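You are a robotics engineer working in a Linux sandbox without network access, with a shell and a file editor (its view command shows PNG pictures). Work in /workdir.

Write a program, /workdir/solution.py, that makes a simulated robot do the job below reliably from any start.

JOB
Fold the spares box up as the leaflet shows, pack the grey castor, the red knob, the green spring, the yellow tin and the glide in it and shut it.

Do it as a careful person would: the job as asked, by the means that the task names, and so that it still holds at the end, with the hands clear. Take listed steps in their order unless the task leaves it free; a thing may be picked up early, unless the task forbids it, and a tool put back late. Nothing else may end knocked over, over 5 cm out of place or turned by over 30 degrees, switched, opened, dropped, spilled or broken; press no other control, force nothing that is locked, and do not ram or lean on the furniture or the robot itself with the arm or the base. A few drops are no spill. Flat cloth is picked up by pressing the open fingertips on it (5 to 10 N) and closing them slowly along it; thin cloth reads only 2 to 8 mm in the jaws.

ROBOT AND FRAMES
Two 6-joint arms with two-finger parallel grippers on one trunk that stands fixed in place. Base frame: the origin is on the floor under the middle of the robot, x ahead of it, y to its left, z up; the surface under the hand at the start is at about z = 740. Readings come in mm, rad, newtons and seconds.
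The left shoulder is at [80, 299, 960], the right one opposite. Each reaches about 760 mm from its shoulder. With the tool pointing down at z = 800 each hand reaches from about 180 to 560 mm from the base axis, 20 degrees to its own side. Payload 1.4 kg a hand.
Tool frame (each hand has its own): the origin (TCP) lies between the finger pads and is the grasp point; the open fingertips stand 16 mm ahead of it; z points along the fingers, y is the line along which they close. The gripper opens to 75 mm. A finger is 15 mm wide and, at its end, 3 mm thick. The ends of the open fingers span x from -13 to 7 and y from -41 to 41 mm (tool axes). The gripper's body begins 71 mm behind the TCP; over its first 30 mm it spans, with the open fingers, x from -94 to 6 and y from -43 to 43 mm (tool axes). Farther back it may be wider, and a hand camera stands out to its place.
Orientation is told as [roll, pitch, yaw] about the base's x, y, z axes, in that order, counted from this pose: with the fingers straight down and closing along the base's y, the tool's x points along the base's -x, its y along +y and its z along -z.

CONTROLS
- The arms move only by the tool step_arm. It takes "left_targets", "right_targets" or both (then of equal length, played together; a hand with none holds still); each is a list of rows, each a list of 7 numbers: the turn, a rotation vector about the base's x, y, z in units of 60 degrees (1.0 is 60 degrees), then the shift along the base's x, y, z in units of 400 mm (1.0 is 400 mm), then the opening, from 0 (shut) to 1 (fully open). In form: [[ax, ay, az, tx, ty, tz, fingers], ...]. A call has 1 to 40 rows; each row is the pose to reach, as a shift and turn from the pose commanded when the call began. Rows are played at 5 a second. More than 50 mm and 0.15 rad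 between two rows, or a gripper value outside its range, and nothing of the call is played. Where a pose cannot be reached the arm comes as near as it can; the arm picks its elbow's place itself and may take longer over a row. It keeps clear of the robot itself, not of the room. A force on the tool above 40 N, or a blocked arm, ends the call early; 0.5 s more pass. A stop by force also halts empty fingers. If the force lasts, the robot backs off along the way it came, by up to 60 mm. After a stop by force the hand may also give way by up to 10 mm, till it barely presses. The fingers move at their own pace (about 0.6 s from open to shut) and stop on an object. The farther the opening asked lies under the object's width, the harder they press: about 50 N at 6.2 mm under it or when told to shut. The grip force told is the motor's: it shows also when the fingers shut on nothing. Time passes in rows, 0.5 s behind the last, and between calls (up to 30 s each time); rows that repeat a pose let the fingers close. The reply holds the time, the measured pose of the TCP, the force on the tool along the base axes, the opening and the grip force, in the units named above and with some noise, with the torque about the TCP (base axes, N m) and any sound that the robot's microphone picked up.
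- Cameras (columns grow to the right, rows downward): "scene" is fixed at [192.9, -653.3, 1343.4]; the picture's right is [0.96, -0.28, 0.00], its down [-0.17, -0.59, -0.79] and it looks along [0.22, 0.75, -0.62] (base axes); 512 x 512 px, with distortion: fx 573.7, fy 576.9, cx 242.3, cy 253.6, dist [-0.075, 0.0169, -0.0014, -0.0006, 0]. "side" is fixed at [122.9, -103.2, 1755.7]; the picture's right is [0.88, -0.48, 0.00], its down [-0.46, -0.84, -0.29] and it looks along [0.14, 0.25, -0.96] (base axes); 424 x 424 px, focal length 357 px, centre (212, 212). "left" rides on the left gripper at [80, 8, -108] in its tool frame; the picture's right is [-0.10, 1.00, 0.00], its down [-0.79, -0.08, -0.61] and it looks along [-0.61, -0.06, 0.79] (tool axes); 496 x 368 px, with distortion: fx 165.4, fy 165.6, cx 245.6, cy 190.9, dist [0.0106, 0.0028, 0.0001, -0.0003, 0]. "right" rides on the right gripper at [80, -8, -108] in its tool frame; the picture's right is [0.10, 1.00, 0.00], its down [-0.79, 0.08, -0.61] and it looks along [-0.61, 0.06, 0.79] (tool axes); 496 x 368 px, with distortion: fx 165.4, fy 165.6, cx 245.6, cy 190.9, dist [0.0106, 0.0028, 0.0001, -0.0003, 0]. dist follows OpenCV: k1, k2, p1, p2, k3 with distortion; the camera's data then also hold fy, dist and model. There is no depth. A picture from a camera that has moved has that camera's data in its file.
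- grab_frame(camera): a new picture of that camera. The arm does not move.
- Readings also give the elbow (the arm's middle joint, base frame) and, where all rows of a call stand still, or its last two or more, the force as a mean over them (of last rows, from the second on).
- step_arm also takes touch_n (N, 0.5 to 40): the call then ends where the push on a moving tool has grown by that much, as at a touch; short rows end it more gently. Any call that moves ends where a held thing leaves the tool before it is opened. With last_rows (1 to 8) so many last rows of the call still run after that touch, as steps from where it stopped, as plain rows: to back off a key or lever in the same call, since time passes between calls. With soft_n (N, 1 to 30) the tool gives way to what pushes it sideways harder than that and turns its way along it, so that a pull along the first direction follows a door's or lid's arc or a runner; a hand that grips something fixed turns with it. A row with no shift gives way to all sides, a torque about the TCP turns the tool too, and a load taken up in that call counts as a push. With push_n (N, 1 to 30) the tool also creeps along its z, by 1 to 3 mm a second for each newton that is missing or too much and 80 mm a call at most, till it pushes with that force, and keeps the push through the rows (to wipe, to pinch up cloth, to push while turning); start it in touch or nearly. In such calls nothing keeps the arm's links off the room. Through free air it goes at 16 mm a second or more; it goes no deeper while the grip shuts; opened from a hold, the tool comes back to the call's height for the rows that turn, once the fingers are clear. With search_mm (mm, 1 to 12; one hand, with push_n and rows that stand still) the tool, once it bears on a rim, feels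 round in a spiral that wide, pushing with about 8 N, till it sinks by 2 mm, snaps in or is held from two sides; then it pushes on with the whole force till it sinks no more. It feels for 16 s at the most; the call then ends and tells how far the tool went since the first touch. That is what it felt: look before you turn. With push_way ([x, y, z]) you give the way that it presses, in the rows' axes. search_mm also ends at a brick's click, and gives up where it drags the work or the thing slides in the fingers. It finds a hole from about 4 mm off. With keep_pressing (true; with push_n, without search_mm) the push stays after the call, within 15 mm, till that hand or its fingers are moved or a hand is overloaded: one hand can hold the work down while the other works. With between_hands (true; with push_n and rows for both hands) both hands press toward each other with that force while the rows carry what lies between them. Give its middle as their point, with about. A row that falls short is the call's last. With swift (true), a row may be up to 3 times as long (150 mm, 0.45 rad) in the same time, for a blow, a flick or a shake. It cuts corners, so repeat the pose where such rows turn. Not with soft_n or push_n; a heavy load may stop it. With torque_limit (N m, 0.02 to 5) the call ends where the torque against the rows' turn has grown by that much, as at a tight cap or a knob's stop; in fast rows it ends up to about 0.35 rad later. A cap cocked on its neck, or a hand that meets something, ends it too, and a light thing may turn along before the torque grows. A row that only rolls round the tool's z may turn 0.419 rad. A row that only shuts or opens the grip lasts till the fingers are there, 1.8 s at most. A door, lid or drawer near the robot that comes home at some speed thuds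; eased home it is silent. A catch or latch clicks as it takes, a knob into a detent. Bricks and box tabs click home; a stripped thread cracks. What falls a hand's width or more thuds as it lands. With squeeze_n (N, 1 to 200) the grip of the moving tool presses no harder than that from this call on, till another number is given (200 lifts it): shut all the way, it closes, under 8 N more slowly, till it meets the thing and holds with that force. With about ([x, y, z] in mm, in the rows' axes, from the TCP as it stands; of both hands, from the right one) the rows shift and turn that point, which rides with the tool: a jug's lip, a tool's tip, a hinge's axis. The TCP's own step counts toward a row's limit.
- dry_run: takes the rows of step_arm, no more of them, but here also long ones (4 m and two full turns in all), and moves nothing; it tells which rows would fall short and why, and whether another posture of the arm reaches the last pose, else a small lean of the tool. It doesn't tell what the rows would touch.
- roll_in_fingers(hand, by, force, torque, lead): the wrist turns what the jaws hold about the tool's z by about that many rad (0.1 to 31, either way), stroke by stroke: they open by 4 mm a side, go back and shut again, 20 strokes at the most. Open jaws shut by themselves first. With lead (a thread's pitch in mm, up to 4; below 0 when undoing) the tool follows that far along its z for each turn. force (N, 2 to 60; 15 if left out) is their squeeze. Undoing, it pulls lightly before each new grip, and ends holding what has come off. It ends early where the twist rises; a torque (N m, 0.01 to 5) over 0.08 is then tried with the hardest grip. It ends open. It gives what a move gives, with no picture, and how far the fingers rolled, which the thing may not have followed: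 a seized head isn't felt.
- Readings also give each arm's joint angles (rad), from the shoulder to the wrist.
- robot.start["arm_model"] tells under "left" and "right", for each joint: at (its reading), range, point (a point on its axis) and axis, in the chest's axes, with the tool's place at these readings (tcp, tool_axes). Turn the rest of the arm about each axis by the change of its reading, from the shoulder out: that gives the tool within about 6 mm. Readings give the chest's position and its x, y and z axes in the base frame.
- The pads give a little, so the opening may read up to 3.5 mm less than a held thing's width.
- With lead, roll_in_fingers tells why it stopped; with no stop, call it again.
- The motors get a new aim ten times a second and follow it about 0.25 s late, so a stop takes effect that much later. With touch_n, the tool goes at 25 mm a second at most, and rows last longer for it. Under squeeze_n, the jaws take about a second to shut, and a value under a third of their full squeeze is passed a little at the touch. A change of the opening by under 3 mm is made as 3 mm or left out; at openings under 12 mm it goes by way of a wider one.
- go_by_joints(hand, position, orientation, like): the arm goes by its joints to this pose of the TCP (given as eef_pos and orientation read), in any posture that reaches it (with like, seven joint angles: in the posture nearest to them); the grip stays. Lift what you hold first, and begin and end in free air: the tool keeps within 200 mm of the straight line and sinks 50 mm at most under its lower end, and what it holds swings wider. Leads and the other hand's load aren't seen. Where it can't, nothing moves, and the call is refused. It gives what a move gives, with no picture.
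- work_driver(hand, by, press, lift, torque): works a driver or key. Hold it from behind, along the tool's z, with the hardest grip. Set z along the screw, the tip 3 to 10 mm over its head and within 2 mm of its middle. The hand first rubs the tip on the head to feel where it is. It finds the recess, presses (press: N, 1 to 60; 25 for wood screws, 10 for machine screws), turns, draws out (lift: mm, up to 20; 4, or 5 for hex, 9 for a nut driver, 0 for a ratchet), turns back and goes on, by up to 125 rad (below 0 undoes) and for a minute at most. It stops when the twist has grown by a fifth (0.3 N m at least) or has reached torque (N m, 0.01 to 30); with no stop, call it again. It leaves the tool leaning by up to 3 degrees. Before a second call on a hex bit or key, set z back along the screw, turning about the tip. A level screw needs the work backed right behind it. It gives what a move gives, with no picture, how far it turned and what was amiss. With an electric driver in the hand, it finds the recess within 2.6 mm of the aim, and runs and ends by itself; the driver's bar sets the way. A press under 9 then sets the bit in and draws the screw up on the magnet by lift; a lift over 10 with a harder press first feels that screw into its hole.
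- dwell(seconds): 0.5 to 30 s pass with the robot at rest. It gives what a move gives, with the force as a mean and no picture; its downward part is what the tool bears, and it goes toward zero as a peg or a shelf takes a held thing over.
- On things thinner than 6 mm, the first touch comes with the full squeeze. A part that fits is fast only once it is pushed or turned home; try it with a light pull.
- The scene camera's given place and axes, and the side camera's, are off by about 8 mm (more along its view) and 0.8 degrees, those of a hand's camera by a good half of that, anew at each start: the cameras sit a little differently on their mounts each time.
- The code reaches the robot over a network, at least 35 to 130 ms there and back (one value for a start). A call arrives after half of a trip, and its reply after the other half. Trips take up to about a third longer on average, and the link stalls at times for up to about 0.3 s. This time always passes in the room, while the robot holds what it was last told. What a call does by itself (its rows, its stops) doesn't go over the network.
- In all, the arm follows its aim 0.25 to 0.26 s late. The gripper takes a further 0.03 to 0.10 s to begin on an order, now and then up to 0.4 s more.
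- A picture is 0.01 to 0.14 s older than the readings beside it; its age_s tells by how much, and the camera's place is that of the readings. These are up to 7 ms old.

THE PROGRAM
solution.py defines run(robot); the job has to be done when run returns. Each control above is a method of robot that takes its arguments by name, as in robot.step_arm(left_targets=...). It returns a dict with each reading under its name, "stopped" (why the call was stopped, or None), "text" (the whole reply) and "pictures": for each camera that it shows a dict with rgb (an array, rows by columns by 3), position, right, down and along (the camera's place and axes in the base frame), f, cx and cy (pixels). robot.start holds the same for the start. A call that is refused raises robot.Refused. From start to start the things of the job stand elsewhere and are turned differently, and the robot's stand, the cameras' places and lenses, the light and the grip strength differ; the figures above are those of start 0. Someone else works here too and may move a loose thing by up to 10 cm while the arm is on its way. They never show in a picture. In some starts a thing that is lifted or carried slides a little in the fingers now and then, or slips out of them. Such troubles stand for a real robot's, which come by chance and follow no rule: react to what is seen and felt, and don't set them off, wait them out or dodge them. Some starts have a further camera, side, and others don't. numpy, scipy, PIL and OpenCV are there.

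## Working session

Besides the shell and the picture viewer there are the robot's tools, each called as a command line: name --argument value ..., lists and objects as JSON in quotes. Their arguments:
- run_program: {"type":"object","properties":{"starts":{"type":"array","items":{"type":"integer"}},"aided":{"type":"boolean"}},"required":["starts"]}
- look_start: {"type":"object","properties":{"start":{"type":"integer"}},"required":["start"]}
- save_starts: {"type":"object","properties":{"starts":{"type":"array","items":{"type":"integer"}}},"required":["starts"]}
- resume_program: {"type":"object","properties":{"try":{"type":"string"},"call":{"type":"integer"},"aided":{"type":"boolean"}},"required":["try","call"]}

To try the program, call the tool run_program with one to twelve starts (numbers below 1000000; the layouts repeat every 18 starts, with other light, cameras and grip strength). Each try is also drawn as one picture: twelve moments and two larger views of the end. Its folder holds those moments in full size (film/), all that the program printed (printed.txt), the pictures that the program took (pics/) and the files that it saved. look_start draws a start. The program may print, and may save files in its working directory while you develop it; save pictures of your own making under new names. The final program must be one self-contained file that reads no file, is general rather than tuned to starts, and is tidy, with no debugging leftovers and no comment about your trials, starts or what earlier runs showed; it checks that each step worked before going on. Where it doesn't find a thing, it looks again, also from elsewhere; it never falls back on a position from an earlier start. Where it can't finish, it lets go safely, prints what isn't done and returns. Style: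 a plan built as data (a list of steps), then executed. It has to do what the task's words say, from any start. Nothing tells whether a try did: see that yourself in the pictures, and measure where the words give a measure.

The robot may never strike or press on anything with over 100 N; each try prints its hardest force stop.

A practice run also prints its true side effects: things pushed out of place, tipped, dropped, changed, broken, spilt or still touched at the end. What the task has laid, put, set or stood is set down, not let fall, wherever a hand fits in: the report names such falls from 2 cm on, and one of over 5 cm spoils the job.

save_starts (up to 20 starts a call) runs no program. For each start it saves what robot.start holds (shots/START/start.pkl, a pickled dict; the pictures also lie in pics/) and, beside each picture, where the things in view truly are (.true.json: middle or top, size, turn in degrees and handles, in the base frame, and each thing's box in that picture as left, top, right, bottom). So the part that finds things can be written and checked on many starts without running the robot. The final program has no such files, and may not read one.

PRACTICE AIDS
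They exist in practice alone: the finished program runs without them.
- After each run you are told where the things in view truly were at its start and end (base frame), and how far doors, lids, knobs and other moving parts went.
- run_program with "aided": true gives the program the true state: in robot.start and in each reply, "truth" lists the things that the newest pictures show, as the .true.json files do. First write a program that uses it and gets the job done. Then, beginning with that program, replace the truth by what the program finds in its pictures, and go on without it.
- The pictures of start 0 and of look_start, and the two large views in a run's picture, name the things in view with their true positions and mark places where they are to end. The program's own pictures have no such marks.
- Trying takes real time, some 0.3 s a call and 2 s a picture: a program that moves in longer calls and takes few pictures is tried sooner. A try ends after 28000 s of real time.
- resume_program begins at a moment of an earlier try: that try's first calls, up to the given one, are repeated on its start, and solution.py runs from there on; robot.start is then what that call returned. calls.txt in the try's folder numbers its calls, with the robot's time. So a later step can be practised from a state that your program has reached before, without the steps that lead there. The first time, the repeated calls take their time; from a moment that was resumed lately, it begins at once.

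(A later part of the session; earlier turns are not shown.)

```bash
cd /workdir/src; cat e_find.py
```

```text
from d_plan import *
# ---------------------------------------------------------------- finding things on the table

CELL = 2.0
TABLE_TOP = np.stack(np.meshgrid(np.arange(80, 860, CELL), np.arange(-640, 640, CELL), indexing='ij'), -1)
TABLE_GREY, CARD_BROWN = (1, 1, 1), (1.2, 0.98, 0.74)
LEAFLET_HALF, LEAFLET_LEAN = 210, rad(30)
LEAFLET = np.array([[-np.cos(LEAFLET_LEAN), 0, np.sin(LEAFLET_LEAN), 0], [1, 0, 0, 200], [0, 0, 1, 270],
                    [0, 1, 0, LEAFLET_HALF], [0, -1, 0, LEAFLET_HALF]])


def square(half, cell):
    return np.stack(np.meshgrid(*[np.arange(-(half // cell), half // cell + 1) * cell] * 2, indexing='ij'), -1)


def plan_view(lens, places, height):
    """The picture as it falls on these places of a level plane over the table, and how well each is seen."""
    points = apply(inverse(lens.pose), vec(places[..., 0], places[..., 1], TABLE + height))
    return sample(lens.image, lens.pixels(points)), lens.shows(points, 2) * (300 / np.linalg.norm(points, axis=-1)) ** 6


def overview(lenses, height):
    """The table from above, put together from several pictures, and where it was seen."""
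    views = [plan_view(lens, TABLE_TOP, height) for lens in lenses]
    total = sum(weight for _, weight in views)
    return np.float32(sum(rgb * weight[..., None] for rgb, weight in views) / (total[..., None] + 1e-12)), total > 0


def paint(canvas, cell, points, eye, height, colour):
    """Fill the outline of a convex body as it falls, seen from `eye`, on a plan view centred on the origin."""
    fallen = eye + (points - eye) * (eye[2] - height) / np.maximum(eye[2] - points[:, 2:], 20)
    cv2.fillConvexPoly(canvas, cv2.convexHull(np.int32(8 * (fallen[:, 1::-1] / cell + len(canvas) // 2))), colour, shift=3)


def best_match(pairs, turns):
    """Where, and how turned, patterns gather most from their views of the table: the share and (x, y, turn)."""
    best = -np.inf, None
    for angle in turns:
        score = 0
        for evidence, pattern in pairs:
            M = cv2.getRotationMatrix2D((len(pattern) // 2,) * 2, np.degrees(angle), 1)
            score += cv2.filter2D(np.float32(evidence[::2, ::2]), -1, cv2.warpAffine(pattern, M, pattern.shape),
                                  borderType=cv2.BORDER_CONSTANT) / abs(pattern).sum() / len(pairs)
        if score.max() > best[0]:
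            best = score.max(), np.r_[TABLE_TOP[::2, ::2].reshape(-1, 2)[score.argmax()], angle]
    return best


def card_evidence(rgb, seen):
    return np.clip((0.12 - abs(warmth(rgb) - 0.25)) / 0.04, -1, 1) * (seen > 0)


def card_mask(eye, folds, cell):
    """Where the card falls on the table, seen from a point in the box frame."""
    card = np.zeros((2 * int(380 // cell) + 1,) * 2, np.float32)
    for name, frame in panel_frames(folds).items():
        paint(card, cell, apply(frame, vec(*PANELS[name].corners.T, 0)), eye, 2, 1)
    return card


def card_pattern(eye, folds):
    """The card (1) and the table round it (-1)."""
    card = card_mask(eye, folds, 2 * CELL)
    return 2 * card - cv2.dilate(card, np.ones((15, 15)))


def find_leaflet(lenses):
    """The pose of the middle of the leaflet's foot, a bright edge of known length, or None."""
    rgb, seen = overview(lenses, 0)
    light = cv2.blur(rgb[..., 1] + rgb[..., 2] / 2, (3, 3))
    step = np.roll(light, -2, 0) / (np.roll(light, 2, 0) + 1)
    evidence = np.clip((step - 1.15) / 0.2, 0, 1) * np.roll(seen & (warmth(rgb) < 0.14), 3, 0)
    x, y = np.moveaxis(abs(square(LEAFLET_HALF + 60, 2 * CELL)), -1, 0)
    share, found = best_match([(evidence, np.float32((x < 1) * np.where(y < LEAFLET_HALF, 1, -1)))], rad(np.arange(-40, 41)))
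    return flat_pose(*found) if share > 0.4 else None


def rings(*sizes):
    """Points of level circles, each given by its radius and height."""
    angles = rad(np.arange(0, 360, 18))
    return np.vstack([vec(r * np.cos(angles), r * np.sin(angles), z) for r, z in sizes])


def rod(radius, start, stop, y, z):
    return rings((radius, start), (radius, stop))[:, ::-1] + [0, y, z]


def tones(rgb):
    """Brightness and two hues, on scales where shade only adds a constant."""
    r, g, b = np.moveaxis(np.log(rgb + 0.06), -1, 0)
    return np.float32(np.stack([(r + g + b) / 3, 1.5 * (r - g), g - b], -1))


@dataclass
class Spare:
    """A part to be packed: its coloured convex pieces, painted in this order, and where it lies."""
    pieces: list
    balls: list               # (x, y, radius) of upright cylinders that hold it
    grip_height: float
    width: float
    period: float = 0.0       # the turn in degrees after which it looks the same; 0 if it is round
    pose: np.ndarray = None

    def __post_init__(self):
        self.balls = np.array(self.balls, float)
        self.top = max(points[:, 2].max() for points, _ in self.pieces)

    def distance(self, points):
        local = apply(inverse(self.pose), points)
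        beside = (np.linalg.norm(local[..., None, :2] - self.balls[:, :2], axis=-1) - self.balls[:, 2]).min(-1)
        return np.hypot(np.maximum(beside, 0), np.maximum(local[..., 2] - self.top, 0))

    def match(self, lens, near, reach, floor=0.0, cell=1.25):
        """How well, and at which pose, the part fits a picture within `reach` of a place."""
        places = near + square(reach + 55, cell)
        rgb, seen = plan_view(lens, places, floor + 20)
        if not seen.any():
            return 0.0, None
        ground = np.median(rgb[seen > 0], 0)
        view = tones(np.where(seen[..., None] > 0, rgb, ground) / ground[1])
        eye, best = lens.pose[:3, 3] - [*near, TABLE + floor], (0.0, None)
        for yaw in rad(np.arange(0, self.period, 10) if self.period else [0]):
            canvas = np.zeros(square(55, cell).shape[:2] + (3,), np.float32)
            for points, colour in self.pieces:
                paint(canvas, cell, points @ spin(2, yaw).T, eye, 20, colour)
            body = canvas[..., 0] > 0
            canvas[~body] = CARD_BROWN if floor else TABLE_GREY
            mask = cv2.dilate(np.uint8(body), cv2.getStructuringElement(cv2.MORPH_ELLIPSE, (int(16 / cell) | 1,) * 2))
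            score = cv2.matchTemplate(view, cv2.blur(tones(canvas), (3, 3)), cv2.TM_CCOEFF_NORMED, mask=mask)
            score[~(abs(score) <= 1)] = 0
            if score.max() > best[0]:
                i, j = np.array(np.unravel_index(score.argmax(), score.shape)) + len(canvas) // 2
                best = score.max(), shift(0, 0, floor) @ flat_pose(*places[i, j], yaw)
        return best


def make_spares():
    dark, metal = (0.36, 0.36, 0.38), (1.15, 1.1, 0.95)
    return {'grey castor': Spare([(rings((21, 0), (21, 40)), (0.6, 0.6, 0.6)), (rod(7.5, -10, 26, 18, 20), dark),
                                  (rod(5.5, 26, 46, 18, 20), metal), (rings((20.5, 40)), (1.15, 1.15, 1.15)),
                                  (rings((14.5, 40)), (0.5, 0.5, 0.53))],
                                 [(0, 2, 24), (22, 18, 9), (39, 18, 8)], 18, 46, 360),
            'red knob': Spare([(rings((21.5, 0), (21.5, 32)), (1.4, 0.38, 0.33))], [(0, 0, 22)], 16, 43),
            'green spring': Spare([(rod(13.5, -18, 18, 0, 13.5), (0.3, 0.66, 0.34))], [(-7, 0, 16), (7, 0, 16)], 13, 27, 180),
            'yellow tin': Spare([(rings((23.5, 0), (23.5, 22)), (1.45, 1.1, 0.3))], [(0, 0, 24)], 12, 47),
            'glide': Spare([(rings((21, 0), (21, 6), (8, 17)), dark), (rings((5, 18), (5, 40)), metal)], [(0, 0, 21)], 30, 10)}


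def blobs(lenses, count=14):
    """The places on the table that stand out most, in colour or darkness, from all that lies round them."""
    rgb, seen = overview(lenses, 20)
    view = tones(rgb / np.median(rgb[seen]))
    middle = cv2.blur(view, (13, 13))
    around = [np.roll(middle, np.int32(np.round(22 * vec(np.cos(a), np.sin(a), 0)[:2])), (0, 1)) for a in rad(np.arange(0, 360, 30))]
    contrast = np.percentile(np.linalg.norm(middle - around, axis=-1), 20, axis=0) * cv2.erode(np.uint8(seen), np.ones((15, 15)))
    peaks = contrast * (contrast == cv2.dilate(contrast, np.ones((21, 21))))
    return TABLE_TOP.reshape(-1, 2)[np.argsort(-peaks.ravel())[:count]]


def best_lens(lenses, near):
    return max(lenses, key=lambda lens: np.percentile(plan_view(lens, near + square(35, 7), 20)[1], 5))


class Finder(Hands):
    """Looking at the table."""

    FIRST_VIEWS = [((295, 300, 930), 0, 0), ((400, 200, 1020), -10, 14), ((380, 170, 960), -65, 0)]
    MORE_VIEWS = [((430, 370, 990), 0, 20), ((270, 430, 930), 45, 0), ((310, 130, 960), -20, 0)]
    CLOSE_VIEWS = [((350, 150, 880), 0, 0), ((320, 170, 840), -50, 0), ((340, 180, 825), 10, 20)]

    def views(self, views):
        """Pictures by both hands; a view is the left fingertips' place, yaw and lean, mirrored for the right."""
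        lenses = []
        for point, yaw, lean in views:
            ready = []
            for arm in self.arms:
                goal = place(hand(yaw * arm.side, lean), np.multiply(point, [1, arm.side, 1]))
                shapes = self.shapes(arm, arm.joints(goal), OPEN)
                if self.margins(shapes).min() > 0.8 and self.route(arm, goal, OPEN):
                    self.travel(arm, goal, OPEN).wait(2)
                    self.play()
                    ready.append(arm)
            lenses += map(self.picture, ready)
        return lenses

    def settle(self, lenses):
        for lens in lenses:
            lens.pose = self.belief.camera(lens, self.belief.x)
        return lenses

    def find_blank(self, lenses):
        flat = card_pattern(1e4 * UP, {})
        share, found = best_match([(card_evidence(*overview(lenses, 2)), flat)], rad(np.arange(-180, 180, 4)))
        self.belief.expect(Belief.PLACE, found, [15, 15, 0.06])
        self.belief.expect_folds(dict.fromkeys(CREASES, 0), 0.3)
        return share > 0.35 and self.fit(lenses)

    def find_spares(self, lenses, names):
        """Give each of these spares the place where it fits best; says whether all were found."""
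        fits = []
        for near in blobs(lenses):
            if all(solid_distance(vec(*near, TABLE + 10), planes) > 0 for planes in self.obstacles):
                lens, floor = best_lens(lenses, near), 2 * HALF * self.on_card(near)
                fits += [(*spare.match(lens, near, 16, floor), name) for name, spare in self.spares.items()]
        found = {}
        for score, pose, name in sorted(fits, key=lambda fit: -fit[0]):
            if score > 0.6 and name not in found and all(gap(pose, other)[0] > 25 for other in found.values()):
                found[name] = pose
        for name in names:
            self.spares[name].pose = found.get(name)
        return set(names) <= set(found)

    def on_card(self, point):
        local = apply(inverse(self.belief.box()), vec(*point, TABLE))
        return any(card_distance(local, name, frame) < 2 and frame[2, 2] > 0.9
                   for name, frame in panel_frames(self.belief.folds()).items())

    def survey(self):
        """Find the blank, the leaflet and the spares, and calibrate both arms on the blank's outline."""
        self.spares, self.obstacles, lenses = make_spares(), [], self.views(self.FIRST_VIEWS)
        if not self.find_blank(lenses):
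            lenses += self.views(self.MORE_VIEWS)
            if not self.find_blank(lenses):
                raise Trouble('the blank was not found')
        outline = apply(self.belief.box(), edge_points(panel_frames({})))
        self.first_edge, self.middle = outline[:, 0].min(), outline[:, 1].mean()
        for views in (self.CLOSE_VIEWS, []):
            leaflet = find_leaflet(self.settle(lenses))
            self.obstacles = [] if leaflet is None else [moved(LEAFLET, leaflet)]
            for lens in self.views(views):
                self.fit([lens])
        self.seek(list(self.spares), lenses)

    def seek(self, names, lenses):
        if not self.find_spares(lenses, names):
            more = self.views(self.MORE_VIEWS)
            self.fit(more)
            if not self.find_spares(lenses + more, names):
                raise Trouble('not found: ' + ', '.join(name for name in names if self.spares[name].pose is None))

    def likeliest(self, lenses, guesses):
        """Of these guesses at some creases, the one that best explains where the pictures show card."""
        box, places = self.belief.box(), square(380, CELL)
        places = apply(box, vec(places[..., 0], places[..., 1], 0))[..., :2]
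        scores = np.zeros(len(guesses))
        for lens in lenses:
            evidence = card_evidence(*plan_view(lens, places, 2))
            eye = apply(inverse(box), lens.pose[:3, 3])
            scores += [np.sum(evidence * card_mask(eye, self.belief.folds() | guess, CELL)) for guess in guesses]
        return guesses[np.argmax(scores - 2e-3 * np.arange(len(guesses)))]

    def inspect(self, guesses=()):
        """Look at the box with both hands: where it lies now, and which of these guesses at its creases holds."""
        x, y = self.belief.x[:2]
        views = [((np.clip(x + 10, 310, 400), 170, 965), -25, 2)]
        for attempt in range(2):
            lenses = self.views(self.FIRST_VIEWS[:2] if attempt else views)
            for moved_ in (False, True):
                if moved_:
                    self.find_box(lenses)
                if guesses:
                    self.belief.expect_folds(self.likeliest(lenses, guesses), 4)
                if self.fit(lenses):
                    return lenses
        raise Trouble('the box does not look as it should')

    def find_box(self, lenses):
        for spread in (40, 8):
            to_box = inverse(self.belief.box())
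            pairs = [(card_evidence(*plan_view(lens, TABLE_TOP, 2)),
                      card_pattern(apply(to_box, lens.pose[:3, 3]), self.belief.folds())) for lens in lenses]
            _, found = best_match(pairs, self.belief.x[2] + rad(np.linspace(-spread, spread, 17)))
            self.belief.expect(Belief.PLACE, found, [7, 7, 0.04])
```

```bash
cd /workdir/src; cat e_move.py
```

```text
from e_find import *
# ---------------------------------------------------------------- holding, sliding and carrying

SHUT = np.vstack([FINGER, FINGER * [1, -1, 1, 1]])
PAD = np.array([-1, 0, 7.0])
FLOOR = 2 * HALF
INSIDE = np.array([[-80, -52], [80, 63]])  # the part of the floor that wings and flap leave free
HANDY = np.array([400, -15])               # where the arms get at all sides of the box


def stands_out(R, direction, depth=12):
    """How far the last `depth` mm of the shut fingers stand out from their tip in this direction."""
    near = SHUT[SHUT[:, 2] > TIP[2] - depth]
    way = times(np.swapaxes(R, -1, -2), direction)
    return np.max(way @ (near[:, :3] - TIP).T + near[:, 3], -1)


def clear(move, offset, **more):
    """A waypoint beside another, with no push."""
    return replace(move, pose=rigid(p=offset) @ move.pose, force=np.zeros(3), torque=np.zeros(3), **more)


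def stations(way, step):
    """Places (x, y, yaw) of the box along a way, about `step` apart."""
    legs = [np.linspace(a, b, int(np.linalg.norm((b - a) * [1, 1, 250]) / step) + 2)[1:] for a, b in zip(way, way[1:])]
    return np.vstack([way[0], *legs])


class Mover(Finder):
    """Strokes that hold the card down, slide it, and carry the spares."""

    def lying(self):
        """The panels that lie on the table, or nearly."""
        return tuple(name for name, T in panel_frames(self.belief.folds()).items() if T[2, 2] > 0.9)

    def holding(self, xs, ys, best, on_wall=False, leans=(-28, 0, 28), way=()):
        """Shut fingers press the card down at one of these places, if they can near `best`, and lead it along `way`."""
        touches = ('front', 'top', 'inner', 'flap', 'left front ear', 'right front ear') if on_wall else self.lying()

        def moves(arm, options):
            x, y, yaw, lean_x, lean_y = options.T
            R, box = hand(yaw, lean_x, lean_y), self.belief.box()
            low = FLOOR + WALL * on_wall + stands_out(R, -UP)
            over = [Move(box @ place(R, vec(x, y, low + z)), step=20, touches=touches * (z < 9)) for z in (70, 6, 0)]
            down, press = replace(over[2], force=-11 * UP, step=3, pause=1), arm.firmest(over[2].pose)
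            cost = np.hypot(lean_x, lean_y) / 80
            if len(way):
                return [*over[:2], replace(down, cost=cost),
                        *[replace(down, pose=flat_pose(*to) @ inverse(box) @ down.pose, box=flat_pose(*to)) for to in way[1:]]]
            return [*over[:2], down, replace(over[2], force=vec(0, 0, -press), cost=cost + (19 - press) / 5)]

        def mismatch(options, work):
            return np.hypot(*(options[:, :2] - best(work)).T) / 80

        options, frames = grid(xs, ys, range(-135, 181, 45), (-20, 0, 20), leans), panel_frames(self.belief.folds())
        off_card = np.min([card_distance(options[:, :3] * [1, 1, 0], name, frames[name]) for name in self.lying()], 0)
        return Stroke(options[(off_card < 2) | on_wall], moves, mismatch)

    def chosen(self, stroke, hold=None, arms=None):
        choice = self.choose(stroke, hold, arms)[1]
        if choice is None:
            raise Trouble('no room for the hands')
        return choice

    def begin(self, stroke, hold=None):
        """Choose a stroke, take hold, look from its first pose; returns the arm, its moves and the holder."""
        arm, option, held = self.chosen(stroke, hold)
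        holder = self.other(arm) if hold else None
        if holder:
            first = hold.moves(holder, held)[0]
            self.travel(holder, first.pose, 0).wait(1)
            self.play()
            self.look(holder)
            *down, press = hold.moves(holder, held)
            self.follow(holder, down)
            self.play()
            holder.go(holder.pose(), press.push())
            self.play()
        else:
            self.park(self.other(arm))
        first = stroke.moves(arm, option)[0]
        self.travel(arm, first.pose, first.opening).wait(1)
        self.play()
        self.look(arm)
        return arm, stroke.moves(arm, option), holder

    def end(self, holder):
        if holder:
            holder.rise(18)
            self.play()
        self.belief.loosen(3)

    def slide(self, way):
        """Both hands press on the card, far apart, and lead it along a way of places (x, y, yaw)."""
        front = self.holding((-35, 0, 35), (-105, -35), None, way=way)
        lid = self.holding((-35, 0, 35), (170, 215), lambda work: (0, 215), way=way)
        arm, option, held = self.chosen(front, lid)
        strokes = {arm: (front, option), self.other(arm): (lid, held)}
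        for arm, (stroke, option) in strokes.items():
            self.travel(arm, stroke.moves(arm, option)[0].pose, 0).wait(1)
            self.play()
        for arm in strokes:
            self.look(arm)
        for arm, (stroke, option) in strokes.items():
            self.follow(arm, stroke.moves(arm, option)[:3])
        self.play()
        grips = {arm: inverse(self.belief.box()) @ arm.plan for arm in strokes}
        for station in stations([self.belief.x[Belief.PLACE], *way[1:]], 7)[1:]:
            for arm, grip in grips.items():
                goal = flat_pose(*station) @ grip
                ahead = goal[:3, 3] - arm.plan[:3, 3]
                arm.go(goal, self.SLIDE * ahead / max(np.linalg.norm(ahead), 1) - 11 * UP)
            self.level()
        for arm in strokes:
            arm.wait(3)
        self.play()
        for arm in strokes:
            arm.go(arm.pose(), -9 * UP).rise(18)
        self.play()
        self.belief.expect(Belief.PLACE, way[-1], [10, 10, 0.05])
        self.inspect()
    SLIDE = 3

    def card_points(self, places):
        """Points round the card's panels with the box at each of these places."""
        return apply(flat_pose(*np.transpose(places))[:, None], edge_points(panel_frames(self.belief.folds()))[::5])

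    def way_to(self, goal):
        """A way for the box that keeps it off the leaflet and the shelf, or None."""
        start = self.belief.x[Belief.PLACE]
        nearer = [min(start[0], goal[0]) - back for back in (0, 25)]
        for via in [[], *[[np.r_[x, start[1:]]] for x in nearer], *[[np.r_[x, start[1:]], np.r_[x, goal[1:]]] for x in nearer]]:
            points = self.card_points(stations([start, *via, goal], 12))
            room = np.min([solid_distance(points, planes).min(1) for planes in [SHELF - [0, 0, 0, -4], *self.obstacles]], 0)
            if room[-1] > 14 and room.min() > min(room[0] - 0.5, 12):
                return [start, *via, goal]
        return None

    def near_card(self, way):
        """The spares on the table that the card would come close to on this way."""
        points = self.card_points(stations(way, 15))
        room = np.r_[np.full(len(points) - 1, 16), 30]
        return [name for name, spare in self.spares.items()
                if name not in self.packed and (spare.distance(points).min(1) < room).any()]

    def effort(self, strokes, goal, without=()):
        """What the strokes would cost with the box at this place and these spares out of the way."""
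        trial = copy.copy(self)
        trial.belief, trial.spares = copy.deepcopy(self.belief), {k: v for k, v in self.spares.items() if k not in without}
        trial.belief.x[Belief.PLACE] = goal
        overhang = self.first_edge - 40 - self.card_points([goal])[..., 0].min()
        return strokes(trial) + max(overhang, 0) / 20

    def make_room(self, strokes, easy):
        """Slide the box, and set spares aside, unless the strokes (a function that rates them) are easy as things lie."""
        here = self.belief.x[Belief.PLACE]
        best, choice = self.effort(strokes, here) - 0.6, None
        if best < easy:
            return
        straight = np.pi * np.round(here[2] / np.pi)
        goals = grid(range(320, 441, 20), HANDY[1] + np.arange(-120, 121, 40), straight + rad([-22, -14, -7, 0, 7, 14, 22]))
        odd = np.linalg.norm((goals - [*HANDY, straight]) / [50, 150, 0.6], axis=1) + np.linalg.norm((goals - here) / [500, 500, 2], axis=1)
        tried = 0
        for goal in [here, *goals[np.argsort(odd)]]:
            way = [here] if goal is here else self.way_to(goal)
            if way is None:
                continue
            blocking = self.near_card(way)
            cost = self.effort(strokes, goal, blocking) + 0.2 * len(blocking)
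            if cost < best:
                best, choice = cost, (way, blocking)
            tried += 1
            if best < easy + tried / 12:
                break
        if choice:
            way, blocking = choice
            for name in blocking:
                self.set_aside(name, way)
            if len(way) > 1:
                self.slide([self.belief.x[Belief.PLACE], *way[1:]])

    def carrying(self, name, goals, costs):
        """A spare is taken from above and set down in one of these poses."""
        spare = self.spares[name]

        def moves(arm, options):
            yaw, lean, goal = options.T
            grasp = place(spin(2, rad(yaw)) @ hand(0, lean), spare.grip_height * UP, PAD)
            pick, put, width = spare.pose @ grasp, goals[np.int32(goal)] @ grasp, spare.width

            def move(pose, height, opening, **more):
                return Move(shift(0, 0, height) @ pose, opening, touches=(name,), **more)

            cost = costs[np.int32(goal)] + abs(lean - 10) / 50 + abs(np.sin(rad(yaw))) * 2 * bool(spare.period)
            return [move(pick, 70, OPEN, cost=cost), move(pick, 40, min(width + 36, OPEN), pause=1),
                    move(pick, 0, min(width + 36, OPEN), step=8, pause=1), move(pick, 0, width, grip=width, pause=5),
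                    move(pick, 60, width, grip=width, step=15), move(put, 75, width, grip=width, pause=1),
                    move(put, 12, width, grip=width, step=12), move(put, 0, width, grip=width, force=-1.5 * UP, step=3, pause=2),
                    move(put, 0, width + 9, pause=3), move(put, 70, width + 9, step=12)]

        yaws = (-20, 0, 20, 160, 180, 200) if spare.period else range(0, 360, 20)
        return Stroke(grid(yaws, (-10, 5, 20, 32, 44), range(len(goals))), moves)

    def sight(self, arm, name):
        """Look for a spare where it should be; says how far off it is."""
        spare, lens = self.spares[name], self.picture(arm)
        self.fit([lens])
        for reach in (20, 120):
            score, pose = spare.match(lens, spare.pose[:2, 3], reach, spare.pose[2, 3] - TABLE)
            others = [other.pose for other in self.spares.values() if other is not spare and other.pose is not None]
            if score > 0.66 and all(gap(pose, other)[0] > 22 for other in others):
                if spare.period:
                    turns = [pose @ rigid(spin(2, a)) for a in rad(np.arange(0, 360, spare.period))]
                    pose = min(turns, key=lambda turned: gap(turned, spare.pose)[1])
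                (distance, angle), spare.pose = gap(pose, spare.pose), pose
                return distance + 20 * angle
        raise Trouble(f'the {name} is not where it was')

    def carry(self, name, goals, costs):
        spare, stroke = self.spares[name], self.carrying(name, goals, costs)
        for _ in range(4):
            arm, option, _ = self.chosen(stroke)
            self.park(self.other(arm))
            self.travel(arm, stroke.moves(arm, option)[0].pose, OPEN).wait(2)
            self.play()
            if self.sight(arm, name) < 9:
                break
        self.follow(arm, stroke.moves(arm, option)[1:2])
        self.play()
        if self.sight(arm, name) > 9:
            raise Trouble(f'the {name} has moved')
        moves = stroke.moves(arm, option)
        self.follow(arm, moves[1:3])
        self.play()
        self.follow(arm, moves[3:4])
        self.play(squeeze_n=30)
        self.check_load(arm, name)
        arm.load, arm.bulk = moves[2], 26.0
        self.follow(arm, moves[4:5])
        self.play()
        self.check_load(arm, name)
        self.travel(arm, moves[5].pose).wait(1)
        self.play()
        self.check_load(arm, name)
        self.follow(arm, moves[6:8])
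        self.play()
        self.check_load(arm, name)
        arm.load, arm.bulk, spare.pose = None, 0.0, goals[int(option[2])]
        self.follow(arm, moves[8:])
        self.play(squeeze_n=UNLIMITED)
        return arm

    def check_load(self, arm, name):
        if not -8 < arm.width - self.spares[name].width < 14:
            raise Trouble(f'the {name} is not in the fingers')

    def set_aside(self, name, way):
        """Carry a spare to the nearest free place that is well clear of the box's way."""
        spare, last = self.spares[name], way[-1]
        card = self.card_points([*stations(way, 15), [*HANDY, np.pi * np.round(last[2] / np.pi)]]).reshape(-1, 3)
        spots = grid(np.arange(max(self.first_edge + 20, 240), 570, 20), self.middle + np.arange(-520, 521, 20), [TABLE + 10])
        room = [np.linalg.norm(spots[:, None] - card[::3], axis=-1).min(1) - 15,
                *[solid_distance(spots, planes) - 30 for planes in self.obstacles],
                *[other.distance(spots) for other in self.spares.values() if other is not spare]]
        cost = np.linalg.norm(spots - spare.pose[:3, 3], axis=1) / 150 + np.exp((65 - np.min(room, 0)) / 12)
        best = np.argsort(cost)[:8]
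        x, y, yaw = np.r_[tuple(np.c_[spots[best, :2], np.full(len(best), a)] for a in rad(np.arange(0, 360, 45)))].T
        self.carry(name, flat_pose(x, y, yaw), np.tile(cost[best], 8))

    def pack(self, name, slot):
        """Set a spare down in the box, as near to its slot as the others let it lie."""
        spare, box = self.spares[name], self.belief.box()
        yaws = rad((0, 90, 180, 270) if spare.period == 180 else (-12, 0, 12, 168, 180, 192) if spare.period else range(0, 360, 30))
        x, y, yaw = grid(slot[0] + np.arange(-120, 121, 6), slot[1] + np.arange(-90, 91, 6), yaws).T
        local = rigid(spin(2, yaw), vec(x, y, FLOOR))
        centres, radii = apply(local[:, None], spare.balls * [1, 1, 0]), spare.balls[:, 2]
        to_walls = np.minimum(centres[..., :2] - INSIDE[0], INSIDE[1] - centres[..., :2]).min(-1) + 6
        room = np.min([to_walls, *[self.spares[other].distance(apply(box, centres)) for other in self.packed]], 0) - radii
        cost = np.hypot(x - slot[0], y - slot[1]) / 20 + np.exp((4 - room.min(1)) / 2)
        best = np.argsort(cost)[:5 * len(yaws)]
        arm = self.carry(name, box @ local[best], cost[best])
        self.sight(arm, name)
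        if not self.in_box(name):
            raise Trouble(f'the {name} does not lie well in the box')
        self.packed.append(name)

    def in_box(self, name):
        spare = self.spares[name]
        centres = apply(inverse(self.belief.box()) @ spare.pose, spare.balls * [1, 1, 0])[:, :2]
        return (np.minimum(centres - INSIDE[0], INSIDE[1] + [0, 10] - centres).min(1) - spare.balls[:, 2]).min() > -6
```

```bash
cd /workdir/src; cat f_fold.py g_lid.py
```

```text
from e_move import *
# ---------------------------------------------------------------- folding

FLAT = panel_frames({})
WINGS = ('left wing', 'right wing')


def free_edge(name):
    """The middle and half the length of a panel's free edge, along its crease."""
    corners = apply(inverse(crease_frame(name)), vec(*PANELS[name].corners.T, 0))
    ends = corners[corners[:, 0] > PANELS[name].width - 0.5, 1]
    return ends.mean(), np.ptp(ends) / 2


def outward(angle):
    """Direction of a panel that is folded by this angle, and the normal of its outer face."""
    c, s = np.cos(rad(angle)), np.sin(rad(angle))
    return vec(c, 0, s), vec(s, 0, -c)


def overhang(R):
    """By how many degrees the fingers lean over an edge that they push towards -x."""
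    return np.degrees(np.arctan((stands_out(R, [-1, 0, 0], 25) - stands_out(R, [-1, 0, 0], 5)) / 21))


class Folder(Mover):
    """The strokes that fold the card."""

    def hinge(self, name):
        return self.belief.box() @ FLAT[name] @ crease_frame(name)

    def cracking(self, name):
        """One open finger pins the card beside a crease; the other grips the flap's edge and tips it up."""
        width, (middle, half) = PANELS[name].width, free_edge(name)
        span, lying = OPEN - 5, self.lying()

        def moves(arm, options):
            along, flip, lean, most = options.T
            F = self.hinge(name)

            def move(tilt, opening, height=0, down=0, inward=0, lift=0, **more):
                at = vec(np.where(lean * flip < 0, 5, -7) * (lean != 0), -flip * opening / 2, TIP[2])
                R = spin(1, -rad(tilt)) @ spin(0, rad(lean)) @ hand(-90 * flip)
                return Move(F @ place(R, vec(width - span, along, HALF + height), at), opening,
                            times(F[:3, :3], vec(-inward, 0, -down)), F[:3, 1] * -lift * opening, at,
                            touches=lying, **more)

            press = arm.firmest(move(0, OPEN).pose, move(0, OPEN).at)
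            cost = abs(along - middle) / 100 + abs(lean) / 20 + (19 - press) / 3 + (47 - most) / 25
            tips = [move(most * u, span, 0, press - k, 4 + 4 * k, 4 * k, grip=22)
                    for u, k in zip(np.linspace(0.06, 1, 10), np.minimum(1, np.arange(1, 11) / 4))]
            return [move(-3, OPEN, 50, cost=cost), move(-3, OPEN, 6, step=10), move(-3, OPEN, 0, 8, lift=-3, step=3),
                    move(-3, OPEN, 0, press, lift=-3), move(-3, span, 0, press, 4, -3, grip=12, pause=4), *tips,
                    move(most, OPEN, 0, press - 4), move(0, OPEN), move(0, OPEN, 60)]

        if name == 'inner':
            return Stroke(grid(range(-24, 25, 12), (-1, 1), range(-24, 25, 8), [47]), moves)
        return Stroke(grid(middle + np.linspace(-1, 1, 5) * (half - 12), (-1, 1), range(-24, 25, 8), (27, 37, 47)), moves)

    def crack(self, name):
        arm, moves, _ = self.begin(self.cracking(name))
        self.follow(arm, moves[:-1])
        self.play(squeeze_n=12)
        self.follow(arm, moves[-1:])
        self.play(squeeze_n=UNLIMITED)
        self.end(None)

    def pushing(self, root, name, folds, R, along, yields, overlap, share=0.85):
        """The shut fingers bear on a panel's edge or outer face while the crease `yields` gives way."""
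        F, frames = self.hinge(root), panel_frames(self.belief.folds() | folds)
        to_root = inverse(frames[PANELS[root].parent] @ crease_frame(root))
        panel, crease = (to_root @ frames[n] @ crease_frame(n) for n in (name, yields))
        angle = (np.degrees(np.arctan2(panel[2, 0], panel[0, 0])) + 90) % 360 - 90
        edge = apply(panel, [PANELS[name].width, 0, -HALF])
        way, normal = outward(np.maximum(angle, 90 + np.degrees(np.arcsin(R[..., 0, 2]))))
        tip = edge - (min(overlap, edge[2] + 1) if angle < 90 else overlap) * way + stands_out(R, -normal)[..., None] * normal + vec(0, along, 0)
        lever = edge - overlap * outward(angle)[0] * (angle > 85) - crease[:3, 3]
        slope = (np.degrees(np.arctan2(lever[2], lever[0])) + 90) % 360 - 90
        radial, across = outward(slope)
        need = share * crease_moment(yields, folds[yields] + 3, self.belief.folds()[yields]) / np.linalg.norm(lever)
        slant = np.clip(90 + overhang(R) - slope - 10, 0, 68)
        force = -need * (across + np.tan(rad(slant))[..., None] * radial)
        return Move(F @ place(R, tip), 0, times(F[:3, :3], force), folds=folds, touches=(name,), step=12)

    def folding_over(self, name, angle):
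        """A raised flap is pushed over until it nearly lies on its neighbour, so that it springs back upright."""
        middle, half = free_edge(name)

        def moves(arm, options):
            along, R = options.T[0], hand(*options.T[1:])
            rest, away = max(self.belief.folds()[name], 6), self.hinge(name)[:3, 0]
            path = [self.pushing(name, name, {name: a}, R, along, name, 14) for a in np.linspace(rest, angle, 9)]
            cost = abs(along - middle) / 150 + (np.maximum(overhang(R) + 5, 0) / 18) ** 2 + np.hypot(*options.T[2:]) / 80
            return [clear(path[0], 9 * away + 65 * UP, cost=cost), clear(path[0], 9 * away + 8 * UP, step=20),
                    clear(path[0], 9 * away, step=4), *path]

        options = grid(middle + np.linspace(-1, 1, 5) * (half - 12), range(-90, 91, 30), (-24, -12, 0, 12), (-20, 0, 20))
        return Stroke(options[overhang(hand(*options.T[1:])) < 24], moves)

    def drive(self, arm, holder, path, angles, lead=15):
        """Push along a path of moves no faster than the card follows; returns the angle that was reached."""
        tips = np.array([apply(move.pose, move.at) for move in path])
        reached, share, stuck = angles[0], 1.0, 0
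        self.follow(arm, [replace(path[0], force=path[0].force / 2, step=3, pause=1)], holder)
        for tried in range(int(np.ptp(angles) / 8) + 6):
            self.play()
            here = apply(arm.pose(), arm.at)
            now = np.argmin(np.linalg.norm(tips - here, axis=1) + 99 * (abs(angles - reached) > 60))
            gained, reached = angles[now] - reached, angles[now]
            stuck = (stuck + 1) * (gained < 2 and tried > 0)
            if reached > angles[-1] - 2 or stuck > 3:
                break
            if tried:
                share = np.clip(share + np.interp(gained / lead, [0.1, 0.6, 1, 1.5], [0.3, 0, 0, -0.3]), 0.4, 2.2)
            goal = np.argmin(abs(angles - reached - lead))
            stray = here - tips[now]
            stray *= np.interp(reached, [60, 90], [0.8, 0.3])
            ahead, force = tips[goal] + stray - here, share * path[goal].force
            soft = arm.softness(arm.plan, arm.at)
            scale = min(1, 26 / np.linalg.norm(force + np.linalg.solve(soft, ahead)), 90 / np.linalg.norm(ahead + soft @ force))
            pose = place(path[goal].pose[:3, :3], here + scale * ahead, arm.at)
            self.follow(arm, [replace(path[goal], pose=pose, force=scale * force, step=8)], holder)
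        self.play()
        return reached

    def holding_for(self, name):
        """Where to hold the card while this flap is folded over."""
        def beside(work):
            return apply(crease_frame(name), [-90, work[0], 0])[:2]

        if name.endswith('side'):
            return self.holding(np.array([-55, -25, 5]) * PANELS[name].way[0], (-62, -30, 0, 30, 62), beside)
        if name == 'flap':
            return self.holding((-60, -30, 0, 30, 60), (160, 175, 190), beside)
        return self.holding(np.array([-60, -30, 0]) * PANELS[name].way[0], (142, 170, 200, 230, 260), beside)

    def fold_over(self, name, angle):
        arm, moves, holder = self.begin(self.folding_over(name, angle), self.holding_for(name))
        local, away = inverse(self.hinge(name)) @ moves[0].pose, self.hinge(name)[:3, 0]
        rest = max(self.belief.folds()[name], 6)

        def at(a, overlap=14, share=1.0):
            return self.pushing(name, name, {name: a}, local[:3, :3], apply(local, TIP)[1], name, overlap, share)

        self.follow(arm, moves[:3], holder)
        if rest < 22:
            angles, overlap = np.arange(rest, 62, 1.0), PANELS[name].width * np.sin(rad(rest)) + 1
            reached = self.drive(arm, holder, [at(a, overlap) for a in angles], angles)
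            rest = max(rest, rest_after(reached))
            self.follow(arm, [at((rest + reached) / 2, overlap, 0.3), clear(at(rest, overlap), 7 * away),
                              clear(at(rest), 7 * away, step=4)], holder)
        angles = np.arange(rest, angle + 1, 1.0)
        reached = self.drive(arm, holder, [at(a) for a in angles], angles)
        back = np.linspace(reached, rest_after(reached) - 8, 4)[1:]
        self.follow(arm, [*[at(a, share=u) for a, u in zip(back, (0.4, 0.15, 0))], clear(at(back[-1]), 8 * away + 45 * UP)], holder)
        self.play()
        self.end(holder)
        self.belief.expect_folds({name: rest_after(reached + 2)}, 6)

    def turning_ear(self, name, angle):
        """The ear is pinched from above and rolled round its upright crease, nearly on to the side wall."""
        s, t = PANELS[PANELS[name].parent].way[0], PANELS[name].way[1]

        def moves(arm, options):
            radius, flip, lean = options.T
            box, rest, back = self.belief.box(), self.belief.folds()[name], rest_after(angle)

            def move(a, opening=3, height=0, load=0.0, **more):
                yaw = rad(90 * t + s * t * a)
                R = spin(2, yaw + np.pi * (flip < 0)) @ hand(0, lean)
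                point = vec(96.6 * s + radius * np.cos(yaw), 73.3 * t + radius * np.sin(yaw), 33 + height)
                force = load / 2 / 40 * s * t * vec(-np.sin(yaw), np.cos(yaw), 0)
                return Move(box @ place(R, point), opening, box[:3, :3] @ force, load / 2 * s * t * UP, folds={name: a},
                            touches=(name, PANELS[name].parent), grip=3 * (opening == 3), **more)

            cost = abs(radius - 40) / 30 + (flip < 0) * 0.3 + abs(lean) / 20
            return [move(rest, 40, 50, cost=cost), move(rest, 40, step=12), move(rest, pause=4),
                    *[move(a, load=crease_moment(name, a, rest)) for a in np.linspace(rest, angle, 9)[1:]],
                    move(angle, load=crease_moment(name, angle, rest), pause=12),
                    move((angle + back) / 2, load=60), move(back), move(back, 22, pause=2), move(back, 22, 50)]

        return Stroke(grid((36, 41), (-1, 1), (-16, -8, 0, 8, 16)), moves)

    def holding_anywhere(self):
        return self.holding((-50, 0, 50), (-165, -105, -40, 0, 40, 105, 165), lambda work: (0, 0))

    def turn_ear(self, name, angle):
        arm, moves, holder = self.begin(self.turning_ear(name, angle), self.holding_anywhere())
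        for part in (moves[:3], moves[3:-4]):
            self.follow(arm, part)
            self.play()
            self.note('ear', arm)
            if arm.width < 1.0:
                raise Trouble(f'the {name} is not in the fingers')
        self.follow(arm, moves[-4:])
        self.play()
        self.end(holder)
        self.belief.expect_folds({name: rest_after(angle)}, 3)

    def rolling_front(self):
        """One finger raises the front and rolls the inner wall over; then both squeeze the double wall home."""
        chain_, span = ('front', 'top', 'inner'), 52
        touches = (*chain_, 'left tab', 'right tab', 'left front ear', 'right front ear')

        def moves(arm, options):
            along, flip, lean = options.T
            F, R = self.hinge('front'), spin(0, rad(lean)) @ hand(90 * flip)
            _, top, inner = rest = [self.belief.folds()[name] for name in chain_]

            def lift(angles, yields='front', overlap=16, share=0.85):
                move = self.pushing('front', 'inner', dict(zip(chain_, angles)), R, along, yields, overlap, share)
                return replace(move, pose=rigid(p=F[:3, 0] * span / 2) @ move.pose, opening=span, touches=touches,
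                               at=vec(0, flip * span / 2, TIP[2]), step=16)

            def squeeze(angle, down, height=0, opening=None, **more):
                way, normal = outward(180 + angle)
                x, _, z = vec(-7.1, 0, 53) + 38 * way + HALF * normal
                opening = 3 - x if opening is None else opening
                pose = place(R, vec(x + min(opening, 3 - x) / 2, along, z + height + stands_out(R, -UP, 4)))
                return Move(F @ pose, opening, -down * UP, folds=dict(zip(chain_, (90, 90, angle))), touches=touches,
                            step=12, **more)

            first, away = lift(rest), F[:3, 0]
            again = lift((22, top, inner))
            cost = abs(along) / 100 + abs(lean) / 25
            return [clear(first, 12 * away + 70 * UP, cost=cost), clear(first, 12 * away + 8 * UP, step=20),
                    clear(first, 12 * away, step=4), replace(first, step=4),
                    *[lift((a, top + 7, inner + 6), overlap=8) for a in (8, 18, 30, 42, 54)],
                    lift((36, top + 3, inner + 3), overlap=8, share=0.3), clear(lift((22, top, inner), overlap=8), 5 * away),
                    clear(again, 5 * away, step=4), *[lift((a, top + 7, inner + 6)) for a in np.linspace(30, 90, 6)],
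                    *[lift((90, a, max(15, inner)), 'top') for a in (30, 45, 60, 75)],
                    *[squeeze(a, 3) for a in range(20, 71, 10)], squeeze(80, 2, -4, pause=2),
                    squeeze(90, 2, -6, opening=20, pause=1), squeeze(90, 2, -6, opening=10, grip=10, pause=4),
                    squeeze(90, 0, opening=30, pause=2), squeeze(90, 0, 70, opening=30)]

        return Stroke(grid((-20, 0, 20), (-1, 1), range(-24, 25, 8)), moves)

    def holding_base(self):
        return self.holding((-50, -25, 0, 25, 50), (15, 35, 55), lambda work: (0, 0))

    def roll_front(self):
        arm, moves, holder = self.begin(self.rolling_front(), self.holding_base())
        self.follow(arm, moves[:-2], holder)
        self.clicks += self.play().count('click')
        self.note('rolled', arm)
        self.follow(arm, moves[-2:], holder)
        self.play()
        self.end(holder)
        self.belief.expect_folds({'front': 90, 'top': 90, 'inner': 90}, 2)

    def press_tabs(self, along):
        """Press on the double wall's top, so that the tabs at its foot go into their slots."""
        arm, moves, _ = self.begin(self.holding([along], [-68.5], None, on_wall=True))
        self.follow(arm, moves)
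        arm.wait(3)
        self.clicks += self.play().count('click')
        self.note('pressed', arm)
        arm.rise(40)
        self.play()
        self.end(None)
from f_fold import *


class Lidder(Folder):
    def lifting_lid(self):
        """A wing is pinched and led up, so that the lid no longer lies on the table."""
        def moves(arm, options):
            s, along, flip, lean, slip = options.T
            folds, box = self.belief.folds(), self.belief.box()

            def move(back, lid, opening=3, height=0, up=0, **more):
                bent = {'back': back, 'lid': lid}
                frames = panel_frames(folds | bent)
                wings = np.array([frames[name] @ crease_frame(name) for name in WINGS])
                F = box @ wings[(s > 0) * 1] @ rigid(spin(1, np.pi / 2))
                pose = F @ place(spin(0, rad(s * (lean - slip * (back + lid)))) @ hand(90 * flip), vec(0, s * along, 26 + height))
                return Move(pose, opening, up * (box @ frames['lid'])[:3, 2], folds=bent, touches=WINGS,
                            grip=3 * (opening == 3), **more)

            rest = rest_after(52)
            return [move(0, 0, 34, 50, cost=abs(lean + 30) / 40 + slip), move(0, 0, 34, step=12), move(0, 0, pause=3),
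                    move(14, 8, up=2), move(33, 11, up=2.5), move(52, 12, up=2.5, pause=8),
                    move(rest, 1), move(rest, 1, 30, pause=2), move(rest, 1, 30, 50)]

        return Stroke(grid((-1, 1), (190, 205, 220), (-1, 1), (-40, -30, -20, -10), (0, 0.25, 0.5)), moves)

    def tray_hold(self):
        return self.holding((-50, -25, 0, 25, 50), (-30, -10, 15), lambda work: (0, 15), leans=(0, 28, 38))

    def lift_lid(self):
        arm, moves, holder = self.begin(self.lifting_lid(), self.tray_hold())
        self.follow(arm, moves[1:3], holder)
        self.play(squeeze_n=10)
        self.follow(arm, moves[3:-1], holder)
        self.play()
        self.follow(arm, moves[-1:], holder)
        self.play(squeeze_n=UNLIMITED)
        self.end(holder)
        self.belief.expect_folds({'back': rest_after(52), 'lid': 1}, 5)

    def on_lid(self, R, along, back, lid, deepest=80, share=1.0):
        """The shut fingers bear on the lid from behind, the nearer its crease the farther it has come over."""
        overlap = np.interp(back + lid, [70, 115], [28, deepest])
        move = self.pushing('back', 'lid', {'back': back, 'lid': lid}, R, along, 'back' if back < 89 else 'lid', overlap, share)
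        return replace(move, touches=('lid', 'flap'), step=20)

    def swinging_lid(self, last, deepest):
        """The lid is pushed until the back wall stands, and on until the lid's crease is at `last`."""
        folds = self.belief.folds()
        start, upright = np.array([folds['back'], folds['lid']]), np.array([90, min(last, 22 + folds['lid'])])
        path = [*np.linspace(start, upright, 7), *np.linspace(upright, (90, last), 3)[1:]]

        def moves(arm, options):
            along, R = options.T[0], hand(*options.T[1:])
            away, pushes = self.hinge('back')[:3, 0], [self.on_lid(R, along, *angles, deepest) for angles in path]
            cost = abs(along) / 100 + abs(options.T[3]) / 80 + (overhang(R) + 25) ** 2 / 2000
            return [clear(pushes[0], 40 * away + 55 * UP, cost=cost), clear(pushes[0], 34 * away, step=15),
                    replace(pushes[0], step=5), *pushes[1:]]

        options = grid((-30, 0, 30), range(-90, 91, 30), (-42, -30, -18), (-20, 0, 20))
        return Stroke(options[overhang(hand(*options.T[1:])) < 5], moves)

    def raise_back(self):
        arm, moves, holder = self.begin(self.swinging_lid(22, 28), self.tray_hold())
        self.follow(arm, moves[1:], holder)
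        arm.wait(8)
        self.play()
        self.note('back up', arm)
        self.follow(arm, [replace(move, force=move.force * u) for move, u in zip(moves[-3:4:-1], (0.6, 0.3, 0, 0))], holder)
        arm.go(rigid(p=20 * self.hinge('back')[:3, 0] + 60 * UP) @ arm.plan)
        self.play()
        self.end(holder)
        self.belief.expect_folds({'back': 44, 'lid': 6}, 6)

    def tucking(self, lid):
        """The side of the shut fingers folds the flap until its edge hangs just inside the front wall."""
        folds = self.belief.folds() | {'back': 90, 'lid': lid}

        def moves(arm, options):
            along, R, box = options.T[0], hand(*options.T[1:]), self.belief.box()
            forward = np.array([0, 1.0, 0])

            def move(flap):
                frame = panel_frames(folds | {'flap': flap})['flap'] @ crease_frame('flap')
                edge = apply(frame, [PANELS['flap'].width, 0, -HALF])
                tip = edge + vec(along, -stands_out(R, forward, 26), -24)
                need = 0.5 + crease_moment('flap', flap, folds['flap']) / (frame[2, 3] - edge[2])
                return Move(box @ place(R, tip), 0, need * box[:3, 1], folds=folds | {'flap': flap}, step=6,
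                            touches=('flap', 'lid', 'top', 'inner', 'front'))

            path = [move(flap) for flap in np.linspace(min(folds['flap'], 60), 98, 5)]
            cost = abs(along) / 60 + ((overhang(spin(2, np.pi / 2) @ R) - 4) / 10) ** 2 + abs(options.T[2]) / 60
            return [clear(path[0], -28 * box[:3, 1], cost=cost, touches=()), *path]

        return Stroke(grid((-30, 0, 30), range(-135, 181, 45), (-15, 0, 15), (0, 9, 18, 27)), moves)

    def steer(self, paths):
        """Play the arms' moves one by one, each time pushing the harder the farther a hand has stayed behind."""
        extra = dict.fromkeys(paths, 0.0)
        for moves in zip(*paths.values()):
            for arm, move in zip(paths, moves):
                size = np.linalg.norm(move.force)
                self.follow(arm, [replace(move, force=move.force / size * np.clip(size + extra[arm], -4, 19))])
            self.play()
            for arm, move in zip(paths, moves):
                way = move.force / np.linalg.norm(move.force)
                lag = way @ (apply(arm.plan, arm.at) - apply(arm.pose(), arm.at))
                extra[arm] += 0.8 * lag / max(way @ arm.softness(arm.plan, arm.at) @ way, 0.5)

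    def shut_lid(self):
        hold = self.holding((-40, 0, 40), (-71,), lambda work: (0, -71), on_wall=True, leans=(32, 42))
        arm, moves, tucker = self.begin(self.swinging_lid(38, 80), hold)
        local, box = inverse(self.hinge('back')) @ moves[0].pose, self.belief.box()

        def at(lid, share=0.6):
            return self.on_lid(local[:3, :3], apply(local, TIP)[1], 90, lid, share=share)

        self.follow(arm, moves[1:], tucker)
        self.play()
        ready, *tuck = self.tucking(57).moves(*self.chosen(self.tucking(57), arms=[tucker])[:2])
        tucker.go(tucker.plan).go(rigid(p=-45 * box[:3, 1] + 25 * UP) @ tucker.plan).go(ready.pose)
        self.play()
        still, last = replace(ready, force=0.01 * box[:3, 1]), tuck[-1]
        self.steer({arm: [at(50), at(57), at(57), *[at(57, share) for share in np.linspace(0.6, 1, 6)], *[at(lid, 1.3) for lid in (63, 69, 75, 81, 86)]],
                    tucker: [still] * 3 + tuck + [last] + [replace(last, force=last.force * u) for u in (1, 1, 0.7, 0.3, 0.1)]})
        tucker.go(ready.pose)
        self.play()
        self.steer({arm: [at(90, 1.4), at(92, 1.6), at(92, 1.6)]})
        arm.rise(70)
        self.play()
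```

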